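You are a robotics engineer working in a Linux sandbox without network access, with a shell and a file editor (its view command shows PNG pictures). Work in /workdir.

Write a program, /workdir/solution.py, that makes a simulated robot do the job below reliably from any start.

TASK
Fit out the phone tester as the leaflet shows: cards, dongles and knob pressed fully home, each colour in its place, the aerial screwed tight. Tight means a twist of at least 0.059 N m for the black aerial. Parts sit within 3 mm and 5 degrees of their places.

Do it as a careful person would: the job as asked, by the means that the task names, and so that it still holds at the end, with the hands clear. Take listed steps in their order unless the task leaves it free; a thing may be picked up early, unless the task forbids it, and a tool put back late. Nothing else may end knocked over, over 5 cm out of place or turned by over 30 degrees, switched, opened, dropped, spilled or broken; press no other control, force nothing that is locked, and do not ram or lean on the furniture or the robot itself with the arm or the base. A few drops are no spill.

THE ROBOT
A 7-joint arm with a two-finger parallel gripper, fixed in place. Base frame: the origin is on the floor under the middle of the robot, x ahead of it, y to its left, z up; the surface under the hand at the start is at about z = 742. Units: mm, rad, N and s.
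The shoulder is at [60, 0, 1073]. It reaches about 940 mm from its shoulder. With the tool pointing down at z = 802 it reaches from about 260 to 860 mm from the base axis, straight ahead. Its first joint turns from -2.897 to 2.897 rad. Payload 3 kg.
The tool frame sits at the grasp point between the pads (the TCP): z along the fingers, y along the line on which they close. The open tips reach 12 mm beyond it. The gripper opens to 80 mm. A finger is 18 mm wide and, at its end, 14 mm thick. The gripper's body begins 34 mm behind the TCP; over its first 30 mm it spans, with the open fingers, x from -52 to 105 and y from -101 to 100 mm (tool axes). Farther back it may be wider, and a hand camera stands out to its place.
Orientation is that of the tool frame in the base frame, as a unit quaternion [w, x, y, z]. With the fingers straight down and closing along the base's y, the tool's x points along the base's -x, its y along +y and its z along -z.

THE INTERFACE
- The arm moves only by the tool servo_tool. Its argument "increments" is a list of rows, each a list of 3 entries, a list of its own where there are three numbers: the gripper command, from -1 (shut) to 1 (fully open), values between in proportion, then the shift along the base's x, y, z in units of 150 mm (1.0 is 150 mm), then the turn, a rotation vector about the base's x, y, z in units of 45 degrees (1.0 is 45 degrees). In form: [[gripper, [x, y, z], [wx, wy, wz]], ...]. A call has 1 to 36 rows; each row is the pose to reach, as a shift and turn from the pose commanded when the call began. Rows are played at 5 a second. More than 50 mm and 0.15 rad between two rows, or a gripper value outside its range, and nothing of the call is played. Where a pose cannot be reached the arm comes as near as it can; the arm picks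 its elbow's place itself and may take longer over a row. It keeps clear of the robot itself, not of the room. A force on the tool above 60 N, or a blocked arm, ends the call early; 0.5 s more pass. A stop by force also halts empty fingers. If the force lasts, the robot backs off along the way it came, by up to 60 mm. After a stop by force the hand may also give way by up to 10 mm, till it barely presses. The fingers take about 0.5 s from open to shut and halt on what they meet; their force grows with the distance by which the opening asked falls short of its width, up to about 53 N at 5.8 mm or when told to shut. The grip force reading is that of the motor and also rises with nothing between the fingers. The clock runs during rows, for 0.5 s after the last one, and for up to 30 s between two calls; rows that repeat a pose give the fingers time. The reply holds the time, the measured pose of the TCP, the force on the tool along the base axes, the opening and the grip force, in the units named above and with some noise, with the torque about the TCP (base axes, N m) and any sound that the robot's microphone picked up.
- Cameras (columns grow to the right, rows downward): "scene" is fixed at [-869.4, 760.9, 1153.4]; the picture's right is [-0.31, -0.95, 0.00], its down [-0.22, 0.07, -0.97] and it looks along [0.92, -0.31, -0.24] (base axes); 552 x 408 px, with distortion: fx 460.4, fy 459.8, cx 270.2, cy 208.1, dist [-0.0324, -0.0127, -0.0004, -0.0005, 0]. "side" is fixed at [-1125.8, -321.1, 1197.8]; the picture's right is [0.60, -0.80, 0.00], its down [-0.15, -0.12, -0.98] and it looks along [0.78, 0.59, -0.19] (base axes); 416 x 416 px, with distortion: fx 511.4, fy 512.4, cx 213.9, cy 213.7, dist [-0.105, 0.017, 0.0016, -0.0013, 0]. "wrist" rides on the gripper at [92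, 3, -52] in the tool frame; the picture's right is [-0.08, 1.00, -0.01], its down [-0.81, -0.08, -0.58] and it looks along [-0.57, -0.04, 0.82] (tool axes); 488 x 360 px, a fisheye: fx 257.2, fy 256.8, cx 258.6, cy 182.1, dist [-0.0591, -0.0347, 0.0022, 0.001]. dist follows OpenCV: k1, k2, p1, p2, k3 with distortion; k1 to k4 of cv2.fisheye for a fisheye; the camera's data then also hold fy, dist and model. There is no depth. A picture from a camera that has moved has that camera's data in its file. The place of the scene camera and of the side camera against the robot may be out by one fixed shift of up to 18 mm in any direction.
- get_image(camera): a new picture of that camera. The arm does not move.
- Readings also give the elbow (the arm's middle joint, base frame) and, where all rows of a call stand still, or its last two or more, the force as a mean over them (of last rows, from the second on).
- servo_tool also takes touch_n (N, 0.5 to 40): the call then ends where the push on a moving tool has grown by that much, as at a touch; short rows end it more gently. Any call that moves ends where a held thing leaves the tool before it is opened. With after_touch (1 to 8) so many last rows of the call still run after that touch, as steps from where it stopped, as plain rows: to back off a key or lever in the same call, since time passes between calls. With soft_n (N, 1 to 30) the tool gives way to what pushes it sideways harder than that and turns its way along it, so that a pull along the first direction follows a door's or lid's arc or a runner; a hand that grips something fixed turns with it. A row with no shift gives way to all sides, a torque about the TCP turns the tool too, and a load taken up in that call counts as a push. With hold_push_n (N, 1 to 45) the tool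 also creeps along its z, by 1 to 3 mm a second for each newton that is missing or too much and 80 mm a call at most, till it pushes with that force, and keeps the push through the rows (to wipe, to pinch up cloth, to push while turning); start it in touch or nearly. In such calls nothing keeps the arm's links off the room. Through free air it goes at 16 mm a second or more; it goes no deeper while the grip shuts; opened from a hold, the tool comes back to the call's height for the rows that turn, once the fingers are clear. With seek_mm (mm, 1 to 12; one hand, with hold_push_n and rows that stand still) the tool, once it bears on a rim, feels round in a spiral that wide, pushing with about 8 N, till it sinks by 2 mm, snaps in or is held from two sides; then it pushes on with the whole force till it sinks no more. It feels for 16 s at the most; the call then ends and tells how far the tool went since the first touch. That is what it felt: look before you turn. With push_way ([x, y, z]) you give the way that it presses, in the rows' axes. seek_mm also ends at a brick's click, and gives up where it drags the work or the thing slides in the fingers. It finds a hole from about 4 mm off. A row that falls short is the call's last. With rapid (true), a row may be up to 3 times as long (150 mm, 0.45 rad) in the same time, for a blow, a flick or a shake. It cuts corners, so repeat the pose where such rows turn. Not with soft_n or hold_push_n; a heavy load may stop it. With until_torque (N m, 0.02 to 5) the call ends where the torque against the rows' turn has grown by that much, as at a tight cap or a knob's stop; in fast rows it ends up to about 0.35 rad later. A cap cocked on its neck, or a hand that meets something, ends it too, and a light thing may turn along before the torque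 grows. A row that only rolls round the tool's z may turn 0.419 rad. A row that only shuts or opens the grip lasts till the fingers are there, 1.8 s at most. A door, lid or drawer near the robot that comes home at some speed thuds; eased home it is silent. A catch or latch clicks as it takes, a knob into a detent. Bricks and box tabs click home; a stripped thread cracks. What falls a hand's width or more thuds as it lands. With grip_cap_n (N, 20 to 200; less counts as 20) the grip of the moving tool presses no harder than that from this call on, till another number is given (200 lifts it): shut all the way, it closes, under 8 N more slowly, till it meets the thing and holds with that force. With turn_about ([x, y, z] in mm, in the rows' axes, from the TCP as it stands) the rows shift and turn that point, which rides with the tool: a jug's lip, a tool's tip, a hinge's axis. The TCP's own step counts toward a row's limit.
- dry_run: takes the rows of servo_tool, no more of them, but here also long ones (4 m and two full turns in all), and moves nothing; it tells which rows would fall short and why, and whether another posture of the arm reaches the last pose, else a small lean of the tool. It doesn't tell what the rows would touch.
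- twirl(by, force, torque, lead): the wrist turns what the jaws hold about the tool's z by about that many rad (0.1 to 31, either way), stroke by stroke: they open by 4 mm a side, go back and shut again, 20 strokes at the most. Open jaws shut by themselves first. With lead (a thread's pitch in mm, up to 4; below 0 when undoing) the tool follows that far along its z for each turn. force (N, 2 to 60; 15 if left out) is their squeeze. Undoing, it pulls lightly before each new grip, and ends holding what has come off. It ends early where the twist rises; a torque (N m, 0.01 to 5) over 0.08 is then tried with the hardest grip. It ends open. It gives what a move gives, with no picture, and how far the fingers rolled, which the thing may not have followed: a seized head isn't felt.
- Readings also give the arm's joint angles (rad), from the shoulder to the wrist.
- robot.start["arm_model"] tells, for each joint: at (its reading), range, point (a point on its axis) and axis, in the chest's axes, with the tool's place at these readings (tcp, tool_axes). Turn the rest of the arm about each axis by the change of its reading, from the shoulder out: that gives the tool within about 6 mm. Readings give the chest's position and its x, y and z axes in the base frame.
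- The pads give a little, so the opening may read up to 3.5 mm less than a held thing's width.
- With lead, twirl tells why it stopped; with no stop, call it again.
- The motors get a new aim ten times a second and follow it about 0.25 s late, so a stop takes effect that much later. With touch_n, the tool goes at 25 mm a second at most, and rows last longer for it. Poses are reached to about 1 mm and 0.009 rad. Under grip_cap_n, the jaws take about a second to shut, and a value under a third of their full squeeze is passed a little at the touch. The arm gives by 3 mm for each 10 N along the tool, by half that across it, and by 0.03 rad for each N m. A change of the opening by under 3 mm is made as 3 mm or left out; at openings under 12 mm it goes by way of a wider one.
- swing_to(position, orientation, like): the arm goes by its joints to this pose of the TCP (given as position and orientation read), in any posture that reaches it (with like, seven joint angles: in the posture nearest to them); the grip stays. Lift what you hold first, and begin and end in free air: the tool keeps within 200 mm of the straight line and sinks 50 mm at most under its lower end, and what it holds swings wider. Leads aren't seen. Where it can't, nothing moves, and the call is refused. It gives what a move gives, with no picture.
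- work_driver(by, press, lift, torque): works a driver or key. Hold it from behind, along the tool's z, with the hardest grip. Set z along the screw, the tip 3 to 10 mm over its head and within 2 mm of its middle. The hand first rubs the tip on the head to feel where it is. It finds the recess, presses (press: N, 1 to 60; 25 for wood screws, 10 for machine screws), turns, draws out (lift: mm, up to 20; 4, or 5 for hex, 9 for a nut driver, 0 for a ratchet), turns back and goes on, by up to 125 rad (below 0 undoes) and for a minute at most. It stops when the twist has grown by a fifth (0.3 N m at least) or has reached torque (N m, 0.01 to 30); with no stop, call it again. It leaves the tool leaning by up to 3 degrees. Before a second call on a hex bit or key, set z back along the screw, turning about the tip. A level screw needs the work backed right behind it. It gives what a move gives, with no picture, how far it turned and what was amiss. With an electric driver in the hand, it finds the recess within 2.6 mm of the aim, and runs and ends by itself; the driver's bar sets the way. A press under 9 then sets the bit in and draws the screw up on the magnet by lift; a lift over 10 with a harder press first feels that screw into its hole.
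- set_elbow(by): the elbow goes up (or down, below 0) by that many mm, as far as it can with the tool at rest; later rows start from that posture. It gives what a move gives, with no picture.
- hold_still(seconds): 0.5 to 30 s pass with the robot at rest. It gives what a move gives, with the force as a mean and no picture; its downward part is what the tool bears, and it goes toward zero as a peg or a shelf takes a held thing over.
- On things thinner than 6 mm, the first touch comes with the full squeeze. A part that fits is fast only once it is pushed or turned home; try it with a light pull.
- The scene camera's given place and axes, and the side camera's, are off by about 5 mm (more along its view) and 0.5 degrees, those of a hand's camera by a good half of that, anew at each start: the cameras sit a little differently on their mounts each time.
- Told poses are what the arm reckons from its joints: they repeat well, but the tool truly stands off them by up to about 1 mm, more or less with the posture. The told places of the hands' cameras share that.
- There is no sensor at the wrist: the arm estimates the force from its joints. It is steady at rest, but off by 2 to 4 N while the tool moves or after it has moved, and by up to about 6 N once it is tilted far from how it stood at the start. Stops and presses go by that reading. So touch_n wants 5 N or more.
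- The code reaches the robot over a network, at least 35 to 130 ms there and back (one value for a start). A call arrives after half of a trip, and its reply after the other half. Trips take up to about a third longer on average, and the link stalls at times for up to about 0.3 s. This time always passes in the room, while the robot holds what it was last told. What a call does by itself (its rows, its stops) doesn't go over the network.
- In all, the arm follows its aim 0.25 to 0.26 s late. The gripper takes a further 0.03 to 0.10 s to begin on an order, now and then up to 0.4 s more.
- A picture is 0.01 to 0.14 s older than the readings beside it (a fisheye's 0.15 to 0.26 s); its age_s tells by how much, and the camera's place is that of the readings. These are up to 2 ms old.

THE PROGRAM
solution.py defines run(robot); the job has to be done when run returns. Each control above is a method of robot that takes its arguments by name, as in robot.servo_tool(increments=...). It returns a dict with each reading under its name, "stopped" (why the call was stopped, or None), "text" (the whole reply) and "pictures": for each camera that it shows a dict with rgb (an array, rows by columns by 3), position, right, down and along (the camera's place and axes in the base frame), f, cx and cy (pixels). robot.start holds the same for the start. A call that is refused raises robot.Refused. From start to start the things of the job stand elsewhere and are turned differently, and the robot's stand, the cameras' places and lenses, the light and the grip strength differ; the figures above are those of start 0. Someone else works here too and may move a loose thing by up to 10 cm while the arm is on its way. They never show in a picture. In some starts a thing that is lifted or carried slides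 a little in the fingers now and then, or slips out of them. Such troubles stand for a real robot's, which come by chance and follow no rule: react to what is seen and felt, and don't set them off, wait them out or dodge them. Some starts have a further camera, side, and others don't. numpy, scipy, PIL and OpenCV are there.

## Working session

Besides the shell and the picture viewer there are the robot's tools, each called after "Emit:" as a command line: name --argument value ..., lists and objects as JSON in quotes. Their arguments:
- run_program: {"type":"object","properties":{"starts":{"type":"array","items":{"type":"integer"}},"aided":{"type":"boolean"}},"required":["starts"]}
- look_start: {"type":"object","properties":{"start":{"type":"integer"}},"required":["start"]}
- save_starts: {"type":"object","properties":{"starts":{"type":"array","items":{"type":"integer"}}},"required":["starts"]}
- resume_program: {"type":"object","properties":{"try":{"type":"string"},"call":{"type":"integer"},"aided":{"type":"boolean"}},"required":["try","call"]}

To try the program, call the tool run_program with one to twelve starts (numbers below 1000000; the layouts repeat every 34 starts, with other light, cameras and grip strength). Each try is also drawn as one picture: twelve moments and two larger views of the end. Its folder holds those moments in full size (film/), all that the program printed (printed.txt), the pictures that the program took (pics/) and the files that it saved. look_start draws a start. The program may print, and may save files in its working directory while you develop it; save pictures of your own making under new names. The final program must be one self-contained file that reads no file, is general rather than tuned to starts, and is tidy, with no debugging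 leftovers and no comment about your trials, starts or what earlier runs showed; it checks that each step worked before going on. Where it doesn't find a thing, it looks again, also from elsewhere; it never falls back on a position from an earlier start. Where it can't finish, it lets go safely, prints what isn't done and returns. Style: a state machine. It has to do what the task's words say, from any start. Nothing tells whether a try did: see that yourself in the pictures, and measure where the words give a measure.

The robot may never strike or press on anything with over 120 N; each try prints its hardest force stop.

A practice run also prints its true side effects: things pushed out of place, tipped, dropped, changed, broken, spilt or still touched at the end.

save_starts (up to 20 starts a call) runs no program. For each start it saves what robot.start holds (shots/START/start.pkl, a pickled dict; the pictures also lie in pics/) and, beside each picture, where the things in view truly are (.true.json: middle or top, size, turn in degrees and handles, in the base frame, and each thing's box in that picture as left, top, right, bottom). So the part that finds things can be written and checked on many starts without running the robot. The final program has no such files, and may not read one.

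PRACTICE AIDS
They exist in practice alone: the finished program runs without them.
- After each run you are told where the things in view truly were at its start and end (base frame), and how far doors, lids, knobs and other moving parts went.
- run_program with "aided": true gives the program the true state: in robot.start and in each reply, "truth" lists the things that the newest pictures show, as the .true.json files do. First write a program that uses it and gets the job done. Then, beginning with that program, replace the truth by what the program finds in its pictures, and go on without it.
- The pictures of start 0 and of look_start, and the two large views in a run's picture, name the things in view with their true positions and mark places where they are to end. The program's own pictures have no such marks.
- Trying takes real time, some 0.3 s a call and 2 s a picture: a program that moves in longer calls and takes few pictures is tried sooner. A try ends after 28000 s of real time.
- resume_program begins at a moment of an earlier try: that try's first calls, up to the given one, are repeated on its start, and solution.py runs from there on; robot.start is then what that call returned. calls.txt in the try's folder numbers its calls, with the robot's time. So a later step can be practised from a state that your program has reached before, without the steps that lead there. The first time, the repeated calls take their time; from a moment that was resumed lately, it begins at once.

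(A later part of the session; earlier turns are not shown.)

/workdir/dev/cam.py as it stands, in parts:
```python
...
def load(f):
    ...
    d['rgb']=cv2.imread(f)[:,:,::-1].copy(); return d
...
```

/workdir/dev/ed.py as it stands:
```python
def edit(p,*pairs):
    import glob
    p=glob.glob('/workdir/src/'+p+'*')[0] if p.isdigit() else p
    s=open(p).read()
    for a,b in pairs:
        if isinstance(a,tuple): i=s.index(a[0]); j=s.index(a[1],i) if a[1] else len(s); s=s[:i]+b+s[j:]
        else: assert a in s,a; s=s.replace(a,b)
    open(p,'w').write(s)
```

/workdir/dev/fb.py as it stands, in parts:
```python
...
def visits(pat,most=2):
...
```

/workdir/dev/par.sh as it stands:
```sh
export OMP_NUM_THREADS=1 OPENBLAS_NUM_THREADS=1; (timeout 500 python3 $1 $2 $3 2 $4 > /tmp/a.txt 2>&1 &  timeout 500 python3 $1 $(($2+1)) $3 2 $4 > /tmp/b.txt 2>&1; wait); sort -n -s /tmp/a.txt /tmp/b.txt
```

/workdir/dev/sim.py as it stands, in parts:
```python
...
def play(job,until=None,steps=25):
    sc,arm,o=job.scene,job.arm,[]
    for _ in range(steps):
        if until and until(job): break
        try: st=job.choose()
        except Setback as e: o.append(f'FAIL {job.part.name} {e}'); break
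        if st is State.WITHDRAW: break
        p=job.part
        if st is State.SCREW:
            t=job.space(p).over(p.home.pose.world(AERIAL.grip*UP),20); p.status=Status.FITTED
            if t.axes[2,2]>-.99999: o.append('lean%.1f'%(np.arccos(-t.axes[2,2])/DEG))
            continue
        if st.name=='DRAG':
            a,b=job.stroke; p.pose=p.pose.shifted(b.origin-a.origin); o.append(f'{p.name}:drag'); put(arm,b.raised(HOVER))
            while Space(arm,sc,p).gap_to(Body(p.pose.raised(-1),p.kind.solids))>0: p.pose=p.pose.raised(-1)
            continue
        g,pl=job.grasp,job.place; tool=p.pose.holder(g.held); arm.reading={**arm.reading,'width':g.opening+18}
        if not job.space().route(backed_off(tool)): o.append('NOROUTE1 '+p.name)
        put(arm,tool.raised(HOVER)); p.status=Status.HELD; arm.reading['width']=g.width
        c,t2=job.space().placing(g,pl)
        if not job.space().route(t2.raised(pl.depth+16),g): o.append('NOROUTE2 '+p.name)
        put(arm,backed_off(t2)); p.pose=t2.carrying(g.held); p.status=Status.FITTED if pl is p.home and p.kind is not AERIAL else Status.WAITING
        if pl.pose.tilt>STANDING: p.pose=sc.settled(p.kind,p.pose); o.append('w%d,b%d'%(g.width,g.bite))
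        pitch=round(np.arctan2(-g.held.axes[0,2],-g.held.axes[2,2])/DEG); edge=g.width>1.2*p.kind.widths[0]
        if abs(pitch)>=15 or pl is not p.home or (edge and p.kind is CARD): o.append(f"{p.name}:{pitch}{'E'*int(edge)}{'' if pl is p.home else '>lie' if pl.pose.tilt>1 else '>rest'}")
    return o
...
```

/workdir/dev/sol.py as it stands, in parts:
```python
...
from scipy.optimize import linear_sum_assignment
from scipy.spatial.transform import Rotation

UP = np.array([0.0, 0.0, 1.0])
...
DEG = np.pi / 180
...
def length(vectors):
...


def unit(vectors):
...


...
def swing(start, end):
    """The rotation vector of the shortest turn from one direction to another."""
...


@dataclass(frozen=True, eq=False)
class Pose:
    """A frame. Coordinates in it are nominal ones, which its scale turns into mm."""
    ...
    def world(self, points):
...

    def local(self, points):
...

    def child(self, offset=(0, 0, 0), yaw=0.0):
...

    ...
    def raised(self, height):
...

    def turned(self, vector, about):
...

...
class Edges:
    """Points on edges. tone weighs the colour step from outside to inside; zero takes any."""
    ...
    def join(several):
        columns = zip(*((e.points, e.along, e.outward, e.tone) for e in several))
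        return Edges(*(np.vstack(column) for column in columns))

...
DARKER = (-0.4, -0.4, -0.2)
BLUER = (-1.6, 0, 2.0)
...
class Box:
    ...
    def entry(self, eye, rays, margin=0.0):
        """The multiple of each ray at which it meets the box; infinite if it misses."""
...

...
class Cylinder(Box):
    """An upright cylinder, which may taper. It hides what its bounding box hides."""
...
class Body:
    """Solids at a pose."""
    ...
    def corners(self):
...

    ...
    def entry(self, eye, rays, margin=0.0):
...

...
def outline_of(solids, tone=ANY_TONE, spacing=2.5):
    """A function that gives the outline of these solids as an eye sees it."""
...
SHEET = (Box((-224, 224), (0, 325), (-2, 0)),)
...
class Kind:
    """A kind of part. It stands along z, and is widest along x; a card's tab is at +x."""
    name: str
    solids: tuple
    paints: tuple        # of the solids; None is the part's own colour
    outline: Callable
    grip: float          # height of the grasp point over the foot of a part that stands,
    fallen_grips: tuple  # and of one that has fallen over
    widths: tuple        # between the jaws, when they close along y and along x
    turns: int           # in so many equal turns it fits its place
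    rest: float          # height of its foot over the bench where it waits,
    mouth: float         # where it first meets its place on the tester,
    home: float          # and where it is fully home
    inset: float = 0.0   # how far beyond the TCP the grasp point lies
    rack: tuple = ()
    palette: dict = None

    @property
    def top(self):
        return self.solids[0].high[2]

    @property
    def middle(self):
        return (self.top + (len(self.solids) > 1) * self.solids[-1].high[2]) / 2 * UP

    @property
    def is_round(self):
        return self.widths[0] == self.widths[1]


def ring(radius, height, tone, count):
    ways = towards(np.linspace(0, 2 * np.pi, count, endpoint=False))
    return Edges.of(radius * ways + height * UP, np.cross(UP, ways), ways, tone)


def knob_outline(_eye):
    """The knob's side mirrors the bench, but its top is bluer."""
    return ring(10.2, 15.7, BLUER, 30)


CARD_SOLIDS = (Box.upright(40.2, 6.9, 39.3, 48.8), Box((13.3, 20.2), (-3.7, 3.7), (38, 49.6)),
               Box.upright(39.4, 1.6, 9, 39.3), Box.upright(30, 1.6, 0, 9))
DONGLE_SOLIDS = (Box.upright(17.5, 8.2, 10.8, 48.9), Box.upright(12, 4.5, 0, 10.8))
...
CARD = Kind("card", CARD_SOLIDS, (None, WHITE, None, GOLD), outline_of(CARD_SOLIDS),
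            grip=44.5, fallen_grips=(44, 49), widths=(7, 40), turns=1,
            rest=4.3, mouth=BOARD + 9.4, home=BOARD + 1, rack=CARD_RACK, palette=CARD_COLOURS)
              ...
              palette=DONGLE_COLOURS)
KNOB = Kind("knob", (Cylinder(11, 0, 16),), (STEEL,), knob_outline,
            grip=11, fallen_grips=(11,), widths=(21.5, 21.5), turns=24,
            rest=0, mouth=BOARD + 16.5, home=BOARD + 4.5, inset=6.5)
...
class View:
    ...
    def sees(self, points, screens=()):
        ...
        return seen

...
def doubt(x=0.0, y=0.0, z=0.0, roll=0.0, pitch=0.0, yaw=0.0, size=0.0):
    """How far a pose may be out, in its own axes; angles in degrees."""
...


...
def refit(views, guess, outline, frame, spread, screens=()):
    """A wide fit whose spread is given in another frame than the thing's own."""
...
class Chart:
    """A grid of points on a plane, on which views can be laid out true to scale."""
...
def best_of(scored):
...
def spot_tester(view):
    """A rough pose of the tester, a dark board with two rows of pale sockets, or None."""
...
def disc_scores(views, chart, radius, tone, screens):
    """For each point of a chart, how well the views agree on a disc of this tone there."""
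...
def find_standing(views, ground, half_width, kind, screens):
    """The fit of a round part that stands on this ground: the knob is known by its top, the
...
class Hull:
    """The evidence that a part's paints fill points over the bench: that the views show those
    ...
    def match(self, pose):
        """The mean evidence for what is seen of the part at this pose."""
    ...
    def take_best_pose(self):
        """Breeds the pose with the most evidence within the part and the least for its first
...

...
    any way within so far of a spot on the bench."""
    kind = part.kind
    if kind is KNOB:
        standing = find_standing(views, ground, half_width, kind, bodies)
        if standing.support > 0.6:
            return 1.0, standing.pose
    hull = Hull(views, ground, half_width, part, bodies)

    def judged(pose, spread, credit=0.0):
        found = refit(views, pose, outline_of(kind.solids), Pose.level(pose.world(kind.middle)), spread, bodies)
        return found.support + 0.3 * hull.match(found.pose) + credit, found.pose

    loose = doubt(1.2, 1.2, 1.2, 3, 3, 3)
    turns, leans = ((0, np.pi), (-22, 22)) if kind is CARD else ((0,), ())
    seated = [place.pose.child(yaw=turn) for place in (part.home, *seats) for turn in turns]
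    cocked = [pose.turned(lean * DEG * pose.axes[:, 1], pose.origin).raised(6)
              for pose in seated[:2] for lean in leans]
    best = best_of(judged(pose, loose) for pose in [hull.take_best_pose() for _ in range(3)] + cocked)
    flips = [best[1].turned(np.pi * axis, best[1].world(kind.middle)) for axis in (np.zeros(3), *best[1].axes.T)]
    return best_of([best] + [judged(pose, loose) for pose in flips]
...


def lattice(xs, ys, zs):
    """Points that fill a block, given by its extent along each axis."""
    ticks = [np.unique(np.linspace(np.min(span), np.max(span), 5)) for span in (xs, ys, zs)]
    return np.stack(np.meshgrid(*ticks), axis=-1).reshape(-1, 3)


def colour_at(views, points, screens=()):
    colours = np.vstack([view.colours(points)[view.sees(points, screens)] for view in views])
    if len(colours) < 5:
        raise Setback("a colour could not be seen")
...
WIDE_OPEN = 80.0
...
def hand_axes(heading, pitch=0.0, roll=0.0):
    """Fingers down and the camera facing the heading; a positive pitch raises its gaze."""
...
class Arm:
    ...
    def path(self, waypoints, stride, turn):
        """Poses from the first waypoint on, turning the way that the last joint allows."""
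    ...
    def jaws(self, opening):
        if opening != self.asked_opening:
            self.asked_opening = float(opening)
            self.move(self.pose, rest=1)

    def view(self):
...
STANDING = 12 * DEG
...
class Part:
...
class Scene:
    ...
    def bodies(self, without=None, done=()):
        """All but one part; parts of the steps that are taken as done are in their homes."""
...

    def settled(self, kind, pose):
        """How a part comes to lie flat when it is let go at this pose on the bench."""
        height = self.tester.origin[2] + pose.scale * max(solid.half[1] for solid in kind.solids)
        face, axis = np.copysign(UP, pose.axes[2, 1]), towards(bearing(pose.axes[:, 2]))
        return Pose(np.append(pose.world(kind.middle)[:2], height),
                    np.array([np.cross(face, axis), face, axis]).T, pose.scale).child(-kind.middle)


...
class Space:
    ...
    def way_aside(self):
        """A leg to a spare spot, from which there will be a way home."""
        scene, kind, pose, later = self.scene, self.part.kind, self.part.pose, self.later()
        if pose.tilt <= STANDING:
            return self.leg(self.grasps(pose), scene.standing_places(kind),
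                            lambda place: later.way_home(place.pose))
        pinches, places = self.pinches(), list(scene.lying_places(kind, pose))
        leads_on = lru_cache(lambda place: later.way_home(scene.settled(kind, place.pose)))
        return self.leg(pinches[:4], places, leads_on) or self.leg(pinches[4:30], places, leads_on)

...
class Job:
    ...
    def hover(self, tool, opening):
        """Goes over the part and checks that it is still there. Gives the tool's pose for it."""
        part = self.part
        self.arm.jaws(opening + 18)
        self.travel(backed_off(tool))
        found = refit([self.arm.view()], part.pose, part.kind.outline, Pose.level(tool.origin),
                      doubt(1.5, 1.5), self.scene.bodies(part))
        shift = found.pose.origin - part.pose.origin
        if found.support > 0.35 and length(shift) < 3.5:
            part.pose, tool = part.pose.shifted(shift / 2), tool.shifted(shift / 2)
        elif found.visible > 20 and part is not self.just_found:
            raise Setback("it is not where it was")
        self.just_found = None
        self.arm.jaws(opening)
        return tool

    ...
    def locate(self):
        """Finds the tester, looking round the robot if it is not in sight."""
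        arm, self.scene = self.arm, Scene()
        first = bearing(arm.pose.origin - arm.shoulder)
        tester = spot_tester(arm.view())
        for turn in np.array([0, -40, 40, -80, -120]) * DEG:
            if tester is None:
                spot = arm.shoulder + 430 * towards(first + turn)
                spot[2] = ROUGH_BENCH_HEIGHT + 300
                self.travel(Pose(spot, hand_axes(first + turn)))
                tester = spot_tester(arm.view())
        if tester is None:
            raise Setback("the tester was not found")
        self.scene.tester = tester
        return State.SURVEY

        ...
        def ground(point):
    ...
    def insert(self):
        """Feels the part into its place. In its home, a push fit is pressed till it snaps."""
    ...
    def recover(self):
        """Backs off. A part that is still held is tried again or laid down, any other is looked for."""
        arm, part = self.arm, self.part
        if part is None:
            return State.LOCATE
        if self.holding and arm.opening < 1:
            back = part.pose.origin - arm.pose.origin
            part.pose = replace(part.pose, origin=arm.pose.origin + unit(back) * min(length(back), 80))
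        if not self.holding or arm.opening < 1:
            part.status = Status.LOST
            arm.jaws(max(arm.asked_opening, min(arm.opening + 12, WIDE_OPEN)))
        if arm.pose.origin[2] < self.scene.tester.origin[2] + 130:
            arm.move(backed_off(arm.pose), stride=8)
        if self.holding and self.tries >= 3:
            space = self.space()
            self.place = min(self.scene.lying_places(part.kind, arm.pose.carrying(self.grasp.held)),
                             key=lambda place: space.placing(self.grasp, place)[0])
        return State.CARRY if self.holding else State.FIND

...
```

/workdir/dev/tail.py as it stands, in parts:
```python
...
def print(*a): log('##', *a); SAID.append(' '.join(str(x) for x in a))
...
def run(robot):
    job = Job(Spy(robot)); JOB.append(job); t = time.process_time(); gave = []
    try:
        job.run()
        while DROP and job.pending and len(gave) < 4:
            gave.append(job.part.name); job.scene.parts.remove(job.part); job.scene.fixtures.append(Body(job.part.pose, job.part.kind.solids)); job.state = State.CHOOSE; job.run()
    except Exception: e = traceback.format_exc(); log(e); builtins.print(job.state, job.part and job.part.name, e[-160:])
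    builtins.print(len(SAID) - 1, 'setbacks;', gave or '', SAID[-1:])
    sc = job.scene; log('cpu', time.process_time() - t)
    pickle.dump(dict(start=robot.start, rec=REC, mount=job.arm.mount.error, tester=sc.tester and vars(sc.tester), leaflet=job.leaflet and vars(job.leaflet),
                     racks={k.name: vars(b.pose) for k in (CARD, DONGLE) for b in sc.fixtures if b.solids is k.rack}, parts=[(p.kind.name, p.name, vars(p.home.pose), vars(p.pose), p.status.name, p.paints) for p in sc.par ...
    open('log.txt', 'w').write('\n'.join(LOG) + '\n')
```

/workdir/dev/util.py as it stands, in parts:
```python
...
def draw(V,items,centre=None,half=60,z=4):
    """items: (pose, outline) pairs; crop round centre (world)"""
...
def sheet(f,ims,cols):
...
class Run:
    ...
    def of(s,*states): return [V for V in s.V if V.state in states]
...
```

```bash
cd /workdir; head -12 runs/024_start18/log.txt | cut -c1-330; python3 - <<'E'
import pickle
d=pickle.load(open('runs/024_start18/rec.pkl','rb')); s=d['start']; print(s['position'],s['joint angles'],d['tester']['origin'])
E
grep -n -B3 -A6 "PICK purple dongle: there is no free" runs/024_start16/log.txt | cut -c1-260; grep -n -B3 "fell short" runs/024_start16/log.txt | cut -c1-330
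```

```text
1 LOCATE  get_i
3 LOCATE  servo  t 6.7 [-138.4  423.  1048.5]  F [-0.7  1.6 -0.2] w 80.0 q7 1.75/1.78 el 10 stopped in row 5: the arm was blocked (arm near the robot's body) {'stops so far': 1}
## LOCATE bench: the arm was stopped in row 5: the arm was blocked (arm near the robot's body); the commanded pose is now the measured one
4 LOCATE  get_i
6 SURVEY  servo  t 16.8 [  27.7 -120.2  222.2]  F [-1.1  0.8 -1. ] w 80.0 q7 -1.16/-0.78 el 29  {'stops so far': 1}
7 SURVEY  get_i
9 SURVEY  servo  t 23.4 [-94.5 -71.7 233.4]  F [-0.6  1.7 -1.2] w 80.0 q7 -1.33/-1.37 el 29  {'stops so far': 1}
10 SURVEY  get_i
12 SURVEY  servo  t 26.3 [ 73.5  -7.9 137.5]  F [-1.   0.6 -0.2] w 80.0 q7 -2.31/-2.19 el 9  {'stops so far': 1}
13 SURVEY  get_i
15 SURVEY  servo  t 30.4 [-15.1  19.3 128.9]  F [-0.3  0.9 -1.3] w 80.0 q7 -0.63/-0.54 el 19  {'stops so far': 1}
16 SURVEY  get_i
[-140.2, 428.0, 1049.0] [1.838, -0.201, 0.166, 2.353, 0.038, 0.988, 1.979] [296.19615362 678.4296616  749.08127582]
404-467 PICK purple dongle dry_r {'would fall short': 'row 2, 3, 4 (row 2: joint 6, 7 at its end (1 is at the shoulder); short by 7.0 mm and 0.279 rad; another posture of the arm reaches the last pose)'}
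405-468 PICK purple dongle dry_r {'would fall short': 'row 2, 3, 4, 5 (row 2: joint 6, 7 at its end (1 is at the shoulder); short by 4.0 mm and 0.227 rad; another posture of the arm reaches the last pose)'}
406-469 PICK purple dongle dry_r {'would fall short': 'row 2, 3, 4, 5 (row 2: joint 6, 7 at its end (1 is at the shoulder); short by 4.0 mm and 0.279 rad; another posture of the arm reaches the last pose)'}
407:## PICK purple dongle: there is no free way
408-470 RECOVER purple dongle servo  t 1054.6 [179.6 -55.7  84.4]  F [-0.2  0.8 -2.7] w 59.7 q7 1.33/-0.58 el -84  
409-471 RECOVER purple dongle servo  t 1056.7 [179.5 -55.6 119.2]  F [-1.2  1.2 -2.1] w 59.7 q7 1.41/-0.58 el -73  
410-472 FIND purple dongle servo  t 1057.8 [179.5 -55.6 119.1]  F [-1.1  1.2 -2.1] w 79.6 q7 1.41/-0.58 el -73  
411-473 FIND purple dongle dry_r {'would fall short': 'row 2, 3, 4, 5, 6 (row 2: joint 6, 7 at its end (1 is at the shoulder); short by 13.0 mm and 0.244 rad; another posture of the arm reaches the last pose)'}
412-474 FIND purple dongle dry_r {'would fall short': 'row 2, 3, 4, 5, 6 (row 2: joint 6, 7 at its end (1 is at the shoulder); short by 12.0 mm and 0.349 rad; another posture of the arm reaches the last pose)'}
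413-475 FIND purple dongle dry_r {'would fall short': 'row 2, 3, 4, 5, 6, 7 (row 2: joint 6, 7 at its end (1 is at the shoulder); short by 10.0 mm and 0.244 rad; another posture of the arm reaches the last pose)'}
717-779 FIND purple dongle dry_r {'would fall short': 'row 2, 3, 4, 5 (row 2: joint 6, 7 at its end (1 is at the shoulder); short by 20.0 mm and 0.244 rad; another posture of the arm reaches the last pose)'}
718-780 FIND purple dongle dry_r {'would fall short': 'row 2, 3, 4, 5 (row 2: joint 6, 7 at its end (1 is at the shoulder); short by 23.0 mm and 0.332 rad; another posture of the arm reaches the last pose)'}
719-782 FIND purple dongle servo  t 1112.5 [  65.6 -113.8  140.4]  F [-1.8  0.2 -0.7] w 79.6 q7 2.08/0.25 el 131  {'out of reach, approached as far as the arm can': 'row 7 (row 7: joint 7 at its end (1 is at the shoulder); short by 6.0 mm and 0.035 rad)'}
720:## FIND purple dongle: the arm fell short
```

```bash
cd /workdir/dev; cat > t32.py <<'E'
from util import *
R=Run('/workdir/runs/024_start18'); Vs=R.of('LOCATE')
sheet('/workdir/v/a.png',[draw(V,[],z=1) for V in Vs],3)
for V in Vs:
    T=spot_tester(V); print(V.tool.origin, T and T.origin)
E
python3 t32.py
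```

```text
[-139.99  427.94 1049.01] None
[-138.3   423.02 1048.3 ] [306.56 683.14 742.82]
```

View /workdir/v/a.png

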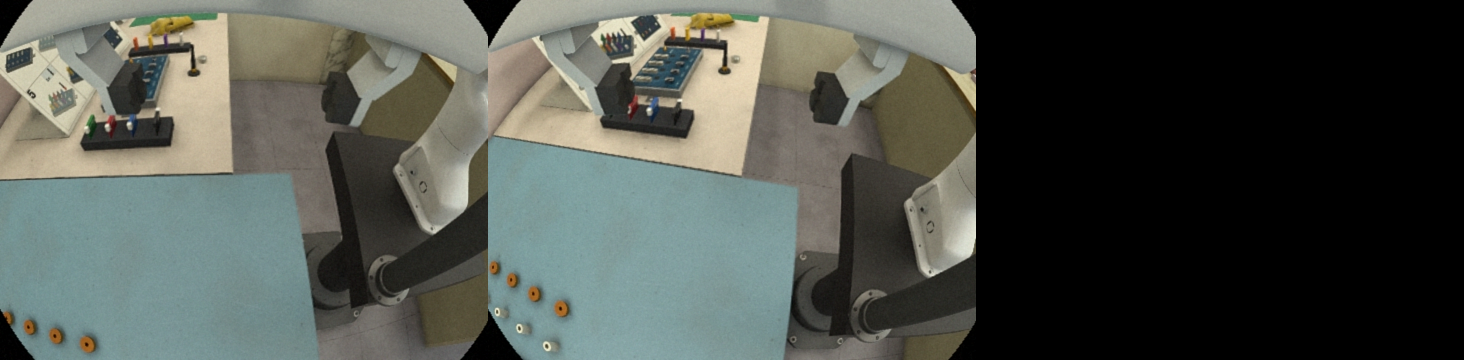

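```bash
cd /workdir; sed -n '384,404p' runs/024_start16/log.txt | cut -c1-230; python3 - <<'E'
import pickle,numpy as np
d=pickle.load(open('runs/024_start16/rec.pkl','rb')); s=d['start']; m=s['arm_model']
for k,v in m.items(): print(k,np.round(v,2).tolist() if not isinstance(v,str) else v)
print(d['tester'])
E
sed -n '462,468p' runs/024_start16/calls.txt | cut -c1-300; cat runs/02[014]*/log.txt | grep -o "q7 [-0-9.]*/[-0-9.]*" | awk -F'[ /]' '{d=$2-$3; if(d<0)d=-d; h[int(d*4)]++} END{for(i=0;i<16;i++) if(h[i]) printf "%.2f:%d ", i/4, h[i]}'
```

```text
447 PICK purple dongle servo  t 1021.9 [ -57.2 -116.1   51.9]  F [-1.7  1.3  2.5] w 48.0 q7 -0.81/-1.87 el 91  
448 PICK purple dongle set_e by t 1023.4 [ -56.9 -115.2   52.8]  F [-2.6  0.5  1.6] w 48.0 q7 -0.71/-1.87 el 12  {'out of reach, approached as far as the arm can': 'row 1'}
449 PICK purple dongle get_i
450 PICK purple dongle servo  t 1024.8 [ -57.2 -115.3   52.5]  F [-2.8  0.6  1.5] w 30.0 q7 -0.71/-1.87 el 12  
451 PICK purple dongle servo touch_n t 1027.2 [ -56.3 -118.    21.2]  F [-3.   1.2  2.7] w 30.0 q7 -0.65/-1.87 el 15  
452 PICK purple dongle servo touch_n t 1029.2 [ -56.9 -118.5   17.3]  F [-3.   1.2  3.7] w 30.0 q7 -0.64/-1.87 el 15 stopped in row 7: the force on the tool changed by as much as was asked 
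453 PICK purple dongle servo  t 1030.4 [ -56.  -118.4   17.4]  F [-3.   1.3  2.7] w 16.8 q7 -0.64/-1.88 el 15  
454 PICK purple dongle servo  t 1032.2 [ -56.6 -118.2   52.5] foot[-193.3  -70.3   33. ] F [-1.9  1.3 -0.1] w 16.8 q7 -0.70/-1.86 el 12  
456 CARRY purple dongle servo  t 1038.0 [180.4 -54.8  79.3] foot[ 0.7  0.3 29.3] F [-1.7  1.6 -1.7] w 16.8 q7 1.34/-0.57 el -88  
457 CARRY purple dongle set_e by t 1038.9 [180.4 -54.8  79.4] foot[ 0.7  0.3 29.4] F [-1.9  1.5 -1.9] w 16.8 q7 1.35/-0.57 el -88  {'out of reach, approached as far as the arm can': 'row 1'}
458 CARRY purple dongle get_i
459 INSERT purple dongle servo touch_n t 1040.7 [179.8 -54.9  67.2] foot[-0.2  0.2 17.2] F [ 0.2  1.4 -1.3] w 16.8 q7 1.32/-0.57 el -89  
460 INSERT purple dongle servo  t 1041.9 [179.5 -55.4  67.9] foot[-0.5 -0.2 17.9] F [-0.4  1.5 -2.5] w 16.8 q7 1.32/-0.57 el -89  
461 INSERT purple dongle servo  t 1043.1 [180.9 -54.7  67.8] foot[ 1.   0.5 17.8] F [-0.8  1.6 -1.9] w 16.8 q7 1.32/-0.56 el -89  
462 INSERT purple dongle servo touch_n t 1046.8 [179.7 -55.5  49.5] foot[-0.4 -0.2 -0.4] F [-1.3  1.5 -0.2] w 16.8 q7 1.26/-0.57 el -95 stopped in row 15: the force on the tool changed by as much as was asked 
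463 INSERT purple dongle servo  t 1048.0 [179.7 -55.5  49.5]  F [-1.3  1.3 -0.8] w 29.6 q7 1.26/-0.57 el -95  
464 INSERT purple dongle servo  t 1049.6 [179.4 -55.6  84.5]  F [-0.   0.7 -2.8] w 29.6 q7 1.33/-0.58 el -85  
#> plan purple dongle pitch 0 w 18  home cpu 2
465 PICK purple dongle servo  t 1052.7 [179.5 -55.6  84.4]  F [-0.2  0.8 -2.6] w 47.6 q7 1.33/-0.58 el -85  
466 PICK purple dongle dry_r {'would fall short': 'row 2, 3, 4 (row 2: joint 6, 7 at its end (1 is at the shoulder); short by 6.0 mm and 0.227 rad; another posture of the arm reaches the last pose)'}
467 PICK purple dongle dry_r {'would fall short': 'row 2, 3, 4 (row 2: joint 6, 7 at its end (1 is at the shoulder); short by 7.0 mm and 0.279 rad; another posture of the arm reaches the last pose)'}
at [0.54, -0.11, 0.0, 2.27, 0.0, 0.99, 0.54]
range [[-2.86, 2.86], [-1.73, 1.73], [-2.86, 2.86], [0.1, 3.04], [-2.86, 2.86], [-0.58, 3.12], [-3.65, 2.08]]
point [[60.0, 0.0, 0.0], [60.0, 0.0, 0.0], [29.5, -18.2, 314.0], [99.8, 23.9, 323.3], [413.8, 212.1, 180.8], [413.8, 212.1, 180.8], [489.2, 257.4, 73.8]]
axis [[0.0, 0.0, 1.0], [-0.51, 0.86, 0.0], [-0.1, -0.06, 0.99], [-0.51, 0.86, -0.0], [0.72, 0.43, -0.55], [-0.51, 0.86, 0.0], [-0.0, 0.0, -1.0]]
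462 1046.8 s servo_tool
463 1048.0 s servo_tool
464 1049.6 s servo_tool
465 1052.7 s servo_tool
466 1052.9 s dry_run
467 1053.1 s dry_run
468 1053.2 s dry_run
0.00:5472 0.25:469 0.50:56 0.75:25 1.00:10 1.25:33 1.75:13 2.00:8 Traceback (most recent call last):
  File "<stdin>", line 3, in <module>
    return _wrapfunc(a, 'round', decimals=decimals, out=out)
    return _wrapit(obj, method, *args, **kwds)
    result = getattr(arr, method)(*args, **kwds)
numpy._core._exceptions._UFuncOutputCastingError: Cannot cast ufunc 'multiply' output from dtype('float64') to dtype('bool') with casting rule 'same_kind'
```

```bash
cd /workdir; grep -m1 -A7 "drag aerial" runs/024_start19/log.txt | cut -c1-250; grep "drag aerial" runs/024_start19/log.txt | head -4;  grep -m2 -A7 "drag purple" runs/024_start16/log.txt | cut -c1-250; cd dev; cp cases.pkl cases_old.pkl; python3 cases.py '02[014]*'; cat > t33.py <<'E'
from fb import *
ims=[]
for R,Vs,part,seats,c,t in visits('024_start19',1):
    u=R.tester.local(c)
    if part.name=='aerial' or part.name=='blue card' and u[0]<-40: print(part.name,u,R.tester.local(R.leaflet.origin)); ims+=[draw(V,[],c,90,2) for V in Vs[3:6]]
sheet('/workdir/v/a.png',ims[:6],3)
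E
python3 t33.py
```

```text
#> drag aerial [ -33.6 -125.6    0. ]
871 DRAG aerial servo  t 2106.6 [129.7 -86.  108.6]  F [-0.5  2.1 -1.1] w 0.0 q7 0.65/0.83 el 50  
873 DRAG aerial servo  t 2111.7 [151.7 -71.6  62.3]  F [ 0.6  1.3 -0.3] w 0.0 q7 -0.96/-1.42 el 25  
874 DRAG aerial servo touch_n t 2113.8 [151.6 -72.2  38. ]  F [0.3 1.  0.2] w 0.0 q7 -0.92/-1.41 el 31  
875 DRAG aerial servo  t 2115.0 [151.2 -71.9  37.9]  F [ 0.4  1.4 -0.2] w 0.0 q7 -0.93/-1.42 el 29  
876 DRAG aerial servo  t 2116.2 [151.1 -71.7  36.8]  F [ 0.6  0.8 -0.3] w 0.0 q7 -0.93/-1.42 el 29  
877 DRAG aerial servo touch_n t 2118.8 [151.5 -72.3  25.9]  F [0.7 1.1 0.3] w 0.0 q7 -0.92/-1.42 el 31 stopped in row 9: the force on the tool changed by as much as was asked 
878 DRAG aerial servo hold_push_n,push_way t 2124.2 [ 118.5 -194.2   17.2]  F [3.2 8.3 6.3] w 0.0 q7 -0.74/-1.53 el 62  
#> drag aerial [ -33.6 -125.6    0. ]
#> drag aerial [ -33.6 -125.6    0. ]
#> drag aerial [ -33.6 -125.6    0. ]
#> drag aerial [ -33.6 -125.6    0. ]
#> drag purple dongle [20.  34.6  0. ]
320 DRAG purple dongle servo  t 710.5 [101.1  -6.  122.2]  F [ 1.7 -0.8 -0.8] w 0.0 q7 0.86/0.98 el 36  
322 DRAG purple dongle servo  t 716.5 [108.4  10.7  63.5]  F [-0.9  0.3 -0.3] w 0.0 q7 -1.53/-2.00 el -16  
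323 DRAG purple dongle servo touch_n t 718.5 [109.4  11.6  39.4]  F [-0.6  0.3 -0.4] w 0.0 q7 -1.53/-2.01 el -16  
324 DRAG purple dongle servo  t 719.8 [108.6  11.6  38.1]  F [ 0.9  0.4 -0.4] w 0.0 q7 -1.52/-2.01 el -15  
325 DRAG purple dongle servo  t 721.0 [109.2  11.4  38.3]  F [ 0.3  0.5 -0.1] w 0.0 q7 -1.52/-2.00 el -15  
326 DRAG purple dongle servo touch_n t 723.1 [108.4  11.2  31.8]  F [ 0.3 -0.8  1.3] w 0.0 q7 -1.51/-2.00 el -14 stopped in row 7: the force on the tool changed by as much as was asked 
327 DRAG purple dongle servo hold_push_n,push_way t 725.5 [130.6  44.6  25.8]  F [ 1.  -4.5  6.3] w 0.0 q7 -1.58/-2.00 el -20  
--
#> drag purple dongle [14.1 14.1  0. ]
348 DRAG purple dongle servo  t 788.8 [120.7  42.4 118.5]  F [-1.1 -0.6 -0.5] w 0.0 q7 -2.14/-2.33 el -54  
350 DRAG purple dongle servo  t 791.0 [115.   29.5  56.3]  F [ 1.4 -0.9 -0.5] w 0.0 q7 -1.77/-1.96 el -50  
351 DRAG purple dongle servo touch_n t 793.2 [114.7  30.4  30.8]  F [ 0.  -0.1  0.9] w 0.0 q7 -1.77/-1.96 el -50  
352 DRAG purple dongle servo  t 794.5 [114.8  30.5  30.9]  F [ 0.2 -0.3  1. ] w 0.0 q7 -1.77/-1.96 el -49  
353 DRAG purple dongle servo  t 795.7 [115.   29.4  31.4]  F [ 0.4 -0.4  0.3] w 0.0 q7 -1.78/-1.96 el -51  
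354 DRAG purple dongle servo touch_n t 798.1 [115.8  29.8  23.8]  F [ 0.6 -0.3  1.3] w 0.0 q7 -1.78/-1.96 el -49 stopped in row 9: the force on the tool changed by as much as was asked 
355 DRAG purple dongle servo hold_push_n,push_way t 799.9 [129.4  43.2  20.9]  F [-2.3 -2.4  7. ] w 0.0 q7 -1.80/-1.97 el -41  
55
blue card [-47.77  97.17   3.41] [ 42.96 124.42   0.13]
aerial [154.05 -69.07   6.47] [ 42.96 124.42   0.13]
```

View /workdir/v/a.png

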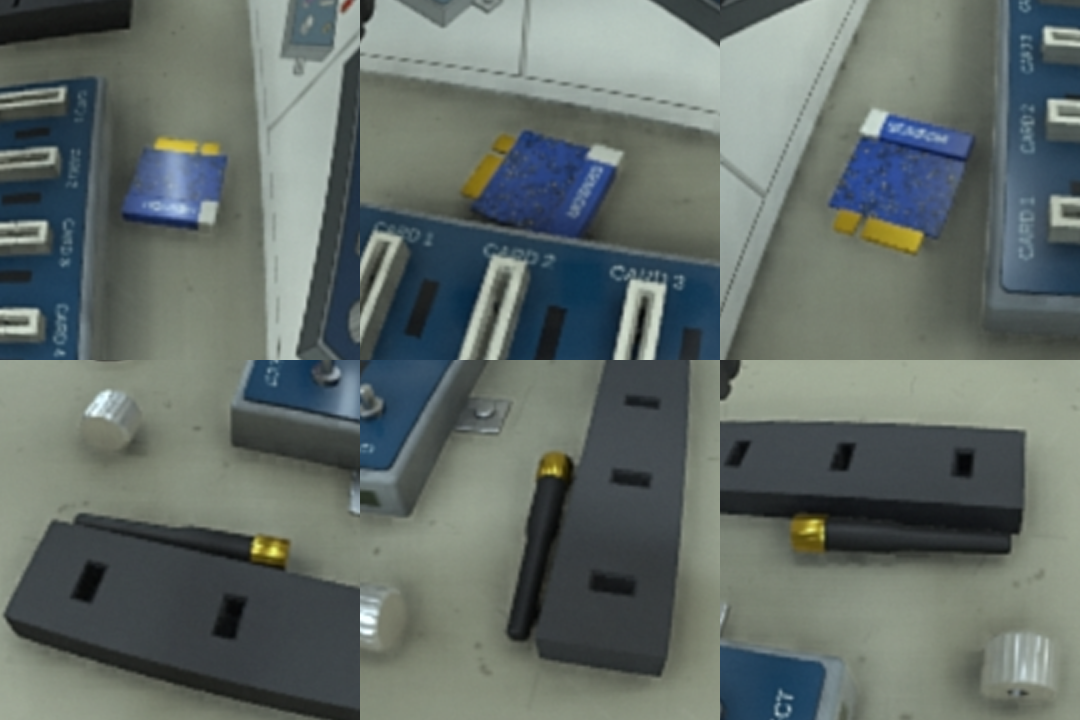

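```bash
cd /workdir/dev
cat > t33.py <<'E'
from fb import *
ims=[]
for R,Vs,part,seats,c,t in visits('02[14]*',1):
    if part.name=='knob':
        print(R.name,R.tester.local(c),t['tilt'],len(Vs)); last=t
        ims+=[draw(V,[],c,27,3) for V in sorted([V for V in Vs if V.sees(c[None])[0]],key=lambda V:length(V.eye-c))[:5]]
        while len(ims)%5: ims.append(ims[0]*0)
print(last)
sheet('/workdir/v/a.png',ims,10)
E
python3 t33.py
```

```text
021_start0 [-187.14 -190.59    9.07] 0 6
021_start1 [ 103.98 -111.18   11.12] 85 15
021_start2 [ 8.11 10.36 40.11] 59 6
021_start4 [-54.23 171.34  10.44] 85 15
021_start5 [ -22.35 -159.73    8.26] 0 6
021_start22 [ 75.19 -86.43  11.2 ] 90 15
024_start17 [ 156.49 -133.75    8.92] 0 6
024_start19 [-18.96   7.94  37.07] 85 15
024_start19 [ 107.59 -113.51   11.57] 85 15
024_start21 [277.44  -3.61  10.93] 85 15
024_start21 [ -44.07 -130.03   10.93] 85 6
024_start21 [ 105.44 -121.53   10.93] 85 6
024_start21 [ -42.12 -121.75   10.93] 85 6
{'name': 'silver knob', 'centre': [549.0, -235.0, 740.0], 'size': [21.0, 21.0, 15.0], 'yaw': -22.0, 'tilt': 85, 'foot_top_z': [726.0, 754.0]}
```

View /workdir/v/a.png

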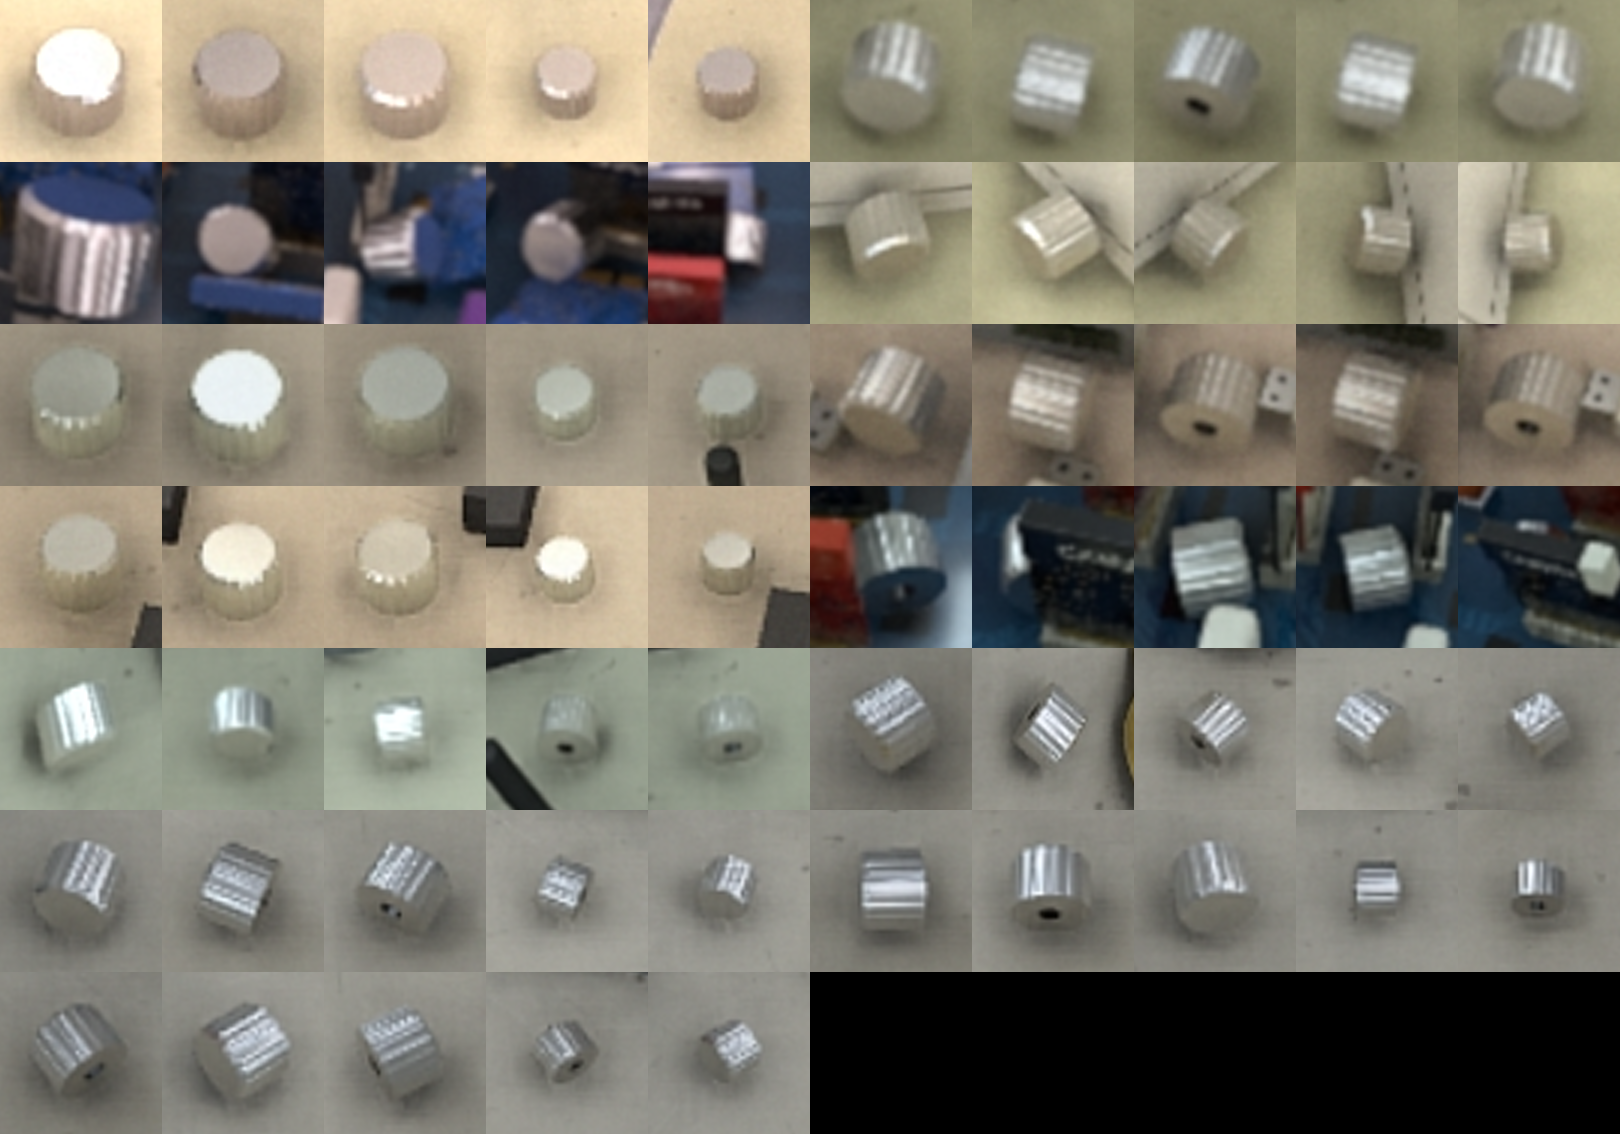

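```bash
cd /workdir/dev; cat > /tmp/e.py <<'E'
from ed import edit
edit('00',("from scipy.spatial.transform","from scipy.spatial import ConvexHull\nfrom scipy.spatial.transform"))
edit('10',('''        columns = zip(*((e.points, e.along, e.outward, e.tone) for e in several))
''','''        columns = zip(np.empty((4, 0, 3)), *((e.points, e.along, e.outward, e.tone) for e in several))
'''))
edit('20',('''    outline: Callable
''','''    outline: Callable    # as it stands
'''),
('''        return self.widths[0] == self.widths[1]
''','''        return self.widths[0] == self.widths[1]

    def whole_outline(self, eye):
        """The outline in any pose. The bore tells the knob's underside from its top."""
        shows_bore = self is KNOB and unit(eye)[2] < -0.3
        return Edges.join([outline_of(self.solids)(eye)] + [ring(2.7, 0, DARKER, 16)] * int(shows_bore))

    def settled(self, pose, height):
        """How the part comes to rest when it is let go at this pose on a level of this height."""
        middle = pose.world(self.middle)
        for _ in range(4):
            faces = ConvexHull(Body(pose, self.solids).corners() - middle).equations
            pose = pose.turned(swing(faces[(faces[:, 2] / faces[:, 3]).argmax(), :3], -UP), middle)
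        return pose.raised(height - Body(pose, self.solids).corners()[:, 2].min())
'''),
("(Cylinder(11, 0, 16),)","(Cylinder(11.2, 0, 16, 10),)"))
edit('40',(("def find_part(","def lattice("),'''def find_part(views, ground, half_width, part, bodies, seats):
    """The merit and the pose of a part that sits in its home or one of these seats, or lies in
    any way within so far of a spot on the bench. Poses in which it would rest get some credit."""
    kind = part.kind
    if kind is KNOB:
        standing = find_standing(views, ground, half_width, kind, bodies)
        if standing.support > 0.7:
            return 1.0, standing.pose
    hull = Hull(views, ground, half_width, part, bodies)

    def judged(pose, spread=doubt(1.2, 1.2, 1.2, 3, 3, 3), credit=0.0):
        found = refit(views, pose, kind.whole_outline, Pose.level(pose.world(kind.middle)), spread, bodies)
        NOTE.append((found.support + credit, hull.match(found.pose), found.pose))
        return found.support + 0.3 * hull.match(found.pose) + credit, found.pose

    turns, leans = ((0, np.pi), (-22, 22)) if kind is CARD else ((0,), ())
    seated = [place.pose.child(yaw=turn) for place in (part.home, *seats) for turn in turns]
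    cocked = [pose.turned(lean * DEG * pose.axes[:, 1], pose.origin).raised(6)
              for pose in seated[:2] for lean in leans]
    merit, rough = best_of(judged(pose) for pose in [hull.take_best_pose() for _ in range(3)] + cocked)
    middle = rough.world(kind.middle)
    alike = [rough.turned(np.pi * axis, middle) for axis in (np.zeros(3), *rough.axes.T)]
    if kind is KNOB:
        alike = [Pose(middle, hand_axes(yaw * DEG, pitch * DEG)).child(-kind.middle)
                 for yaw, pitch in [(0, 0), (0, 180)] + [(yaw, 90) for yaw in range(0, 360, 20)]]
    level = middle[2] - min(middle[2] - ground.origin[2], *(body.entry(middle, -UP) for body in bodies))
    resting = [kind.settled(pose, level) for pose in alike]
    return best_of([(merit, rough)] + [judged(pose) for pose in alike if kind is not KNOB]
                   + [judged(pose, doubt(1.5, 1.5, 0.3, yaw=5), 0.15) for pose in resting]
                   + [judged(pose, doubt(0.5, 0.5, 1.5, 1, 1), 0.2) for pose in seated])


NOTE = []
'''))
edit('50',('''        if opening != self.asked_opening:
            self.asked_opening = float(opening)
''','''        opening = float(min(opening, WIDE_OPEN))
        if opening != self.asked_opening:
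            self.asked_opening = opening
'''))
edit('60',(("    def settled(self, kind, pose):","@dataclass(frozen=True, eq=False)\nclass Grasp"),"\n"),("scene.settled(kind, place.pose)","kind.settled(place.pose, self.bench)"))
edit('70',("min(arm.opening + 12, WIDE_OPEN)","arm.opening + 12"),("430 * towards","510 * towards"),
('''        found = refit([self.arm.view()], part.pose, part.kind.outline, Pose.level(tool.origin),
                      doubt(1.5, 1.5), self.scene.bodies(part))
''','''        outline = part.kind.outline if part.pose.tilt <= STANDING else part.kind.whole_outline
        found = refit([self.arm.view()], part.pose, outline, Pose.level(tool.origin), doubt(1.5, 1.5),
                      self.scene.bodies(part))
'''))
edit('/workdir/dev/sim.py',("sc.settled(p.kind,p.pose)","p.kind.settled(p.pose,sc.tester.origin[2])"))
E
python3 -c "import sys; sys.path.insert(0,'.'); exec(open('/tmp/e.py').read())"; ./build.sh dev/tail.py
cat > t34.py <<'E'
from fb import *
import sol
a,b,st=map(int,sys.argv[1:4]); ims=[]
for i,(R,Vs,part,seats,c,t) in enumerate(v for v in visits('02[14]*',1) if v[2].name=='knob'):
    if i<a or i>=b or (i-a)%st: continue
    B=Vs[0].bodies; k=part.kind; o=[]; err=lambda P:length(P.world(k.top/2*UP)-c)
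    close=sorted([V for V in Vs if V.sees(c[None])[0]],key=lambda V:length(V.eye-c))[:6]
    for vs,g,hw in [(Vs[:3],part.pose.origin,160)]+[(Vs[6:12],R.tester.world((0,-30,0)),380)]*int(len(Vs)>6)+[(close,c,65)]:
        sol.NOTE.clear(); t0=time.time(); m,P=find_part(vs,ground(R,g),hw,part,B,seats)
        N=[(s,h,err(Q)) for s,h,Q in sol.NOTE]
        o.append('e%.1f m%.2f t%d'%(err(P),m,P.tilt/DEG)+(' s%.2f h%.1f hull '%max(N,key=lambda n:n[0]+.3*n[1])[:2]+','.join('%d'%n[2] for n in N[:3]) if N else ''))
    print(i,R.name[9:],t['tilt'],' | '.join(o),round(time.time()-t0),flush=True)
    ims+=[draw(V,[(P,k.whole_outline)],c,27,3) for V in close[:5]]
    sheet(f'/workdir/v/k{a%2}.png',ims,10)
E
sed -i 's/timeout 500/timeout 560/g' par.sh; bash par.sh t34.py 0 13
```

```text
0 0 0 e1.4 m1.00 t0 | e1.4 m1.00 t0 1
1 1 85 e1.4 m0.66 t94 s0.61 h0.1 hull 3,153,130 | e470.0 m0.74 t94 s0.55 h0.7 hull 7,131,472 | e2.0 m0.69 t94 s0.62 h0.2 hull 1,113,89 11
2 2 59 e221.7 m0.68 t94 s0.70 h-0.1 hull 100,226,223 | e3.1 m0.83 t94 s0.77 h0.2 hull 1,51,90 8
3 4 85 e181.2 m0.62 t94 s0.65 h-0.1 hull 107,179,125 | e476.0 m0.79 t94 s0.49 h1.0 hull 477,464,455 | e104.3 m0.64 t94 s0.68 h-0.1 hull 60,106,48 10
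4 5 0 e0.6 m1.00 t0 | e0.4 m1.00 t0 1
5 22 90 e1.6 m0.82 t94 s0.79 h0.1 hull 5,202,246 | e397.5 m0.71 t126 s0.58 h0.4 hull 12,397,461 | e1.5 m0.76 t94 s0.79 h-0.1 hull 3,132,132 11
6 17 0 e2.0 m1.00 t0 | e1.8 m1.00 t0 0
7 19 85 e195.1 m0.67 t94 s0.69 h-0.1 hull 3,195,99 | e180.5 m0.67 t94 s0.65 h0.1 hull 1,257,181 | e0.7 m1.11 t94 s0.97 h0.5 hull 1,74,65 10
8 19 85 e152.4 m0.31 t94 s0.34 h-0.1 hull 205,205,156 | e355.5 m0.86 t94 s0.79 h0.2 hull 143,328,359 | e4.9 m0.41 t94 s0.58 h-0.6 hull 4,71,46 11
9 21 85 e154.4 m0.71 t47 s0.69 h0.1 hull 6,154,246 | e365.8 m0.61 t84 s0.58 h0.1 hull 159,593,365 | e1.0 m0.75 t94 s0.75 h-0.0 hull 3,73,58 12
10 21 85 e2.1 m0.69 t94 s0.70 h-0.0 hull 8,205,201 | e0.5 m0.79 t94 s0.76 h0.1 hull 1,70,61 11
11 21 85 e1.3 m0.81 t94 s0.80 h0.0 hull 1,190,207 | e1.0 m0.75 t94 s0.72 h0.1 hull 2,64,88 13
12 21 85 e0.5 m0.84 t94 s0.80 h0.1 hull 2,202,202 | e0.7 m0.82 t94 s0.75 h0.2 hull 2,82,52 11
```

```bash
cd /workdir/dev; cat > t35.py <<'E'
from fb import *
K=[]
for R,Vs,part,seats,c,t in (v for v in visits('02[14]*',1) if v[2].name=='knob'):
    K.append(dict(name=R.name,T=R.tester,Vs=Vs,c=c,t=t,B=Vs[0].bodies,names=[ 'SHEET' if b.solids is SHEET else '' for b in Vs[0].bodies],paints=part.paints,home=part.home,pose=part.pose))
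    for V in Vs: V.kind=None
pickle.dump(K,open('knobs.pkl','wb'))
E
sed -i 's/    for V in Vs: V.kind=None//; s/^pickle.dump/for k in K:\n    for V in k["Vs"]: V.kind=None\npickle.dump/' t35.py; python3 t35.py
cat > kb.py <<'E'
from util import *
def knobs(a=0,b=99,st=1):
    for i,k in list(enumerate(pickle.load(open('/workdir/dev/knobs.pkl','rb'))))[a:b:st]:
        B=[Body(b.pose,SHEET) if n else b for b,n in zip(k['B'],k['names'])]; T=k['T']; c=k['c']; Vs=k['Vs']
        g=lambda p:replace(T,origin=np.append(p[:2],T.origin[2]))
        close=sorted([V for V in Vs if V.sees(c[None])[0]],key=lambda V:length(V.eye-c))[:6]
        yield i,T,B,Part(KNOB,'knob',k['paints'],k['home'],k['pose']),c,[(Vs[:3],g(k['pose'].origin),160)]+[(Vs[6:12],g(T.world((0,-30,0))),380)]*int(len(Vs)>6)+[(close,g(c),65)]
E
cat > t36.py <<'E'
from kb import *
for i,T,B,part,c,sets in knobs(*map(int,sys.argv[1:4])):
    o=[]
    for vs,g,hw in sets:
        r=[]
        for tone,h,rad in (((-.7,0,1.5),17,9),(BLUER,17,9),((0,0,.7),18,8)):
            ch=Chart(g.child(h*UP),hw,hw,2); sc=disc_scores(vs,ch,rad,tone,B)
            near=length((ch.points-c)[...,:2])<6; far=length((ch.points-c)[...,:2])>20
            r.append('%d/%d'%(100*sc[near].max(initial=0),100*sc[far].max()))
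        o.append(' '.join(r))
    print(i,T.local(c).round().astype(int),' | '.join(o))
E
bash par.sh t36.py 0 13
```

```text
0 [-187 -191    9] 54/27 56/32 37/27 | 62/26 63/31 44/36
1 [ 104 -111   11] 58/27 56/40 55/25 | 65/37 64/47 62/42 | 68/41 66/48 65/49
2 [ 8 10 40] 0/27 0/31 0/30 | 0/35 0/36 0/16
3 [-54 171  10] 45/31 37/37 43/26 | 47/47 35/51 42/44 | 59/38 47/43 56/38
4 [ -22 -160    8] 61/29 60/33 54/29 | 67/17 67/17 58/19
5 [ 75 -86  11] 51/39 43/41 49/36 | 52/40 45/43 52/43 | 58/48 47/47 60/50
6 [ 156 -134    9] 58/39 56/44 50/44 | 66/15 64/43 57/23
7 [-19   8  37] 0/34 0/31 0/37 | 0/36 0/37 0/43 | 0/37 0/38 0/36
8 [ 108 -114   12] 55/34 52/42 52/30 | 48/35 48/34 45/43 | 64/38 61/56 60/45
9 [277  -4  11] 59/39 57/41 56/38 | 58/40 55/36 55/47 | 69/26 67/24 64/26
10 [ -44 -130   11] 55/24 55/28 52/24 | 61/15 61/12 59/18
11 [ 105 -122   11] 53/24 53/36 51/26 | 61/24 61/38 57/28
12 [ -42 -122   11] 55/22 54/26 51/23 | 64/21 63/37 58/18
```

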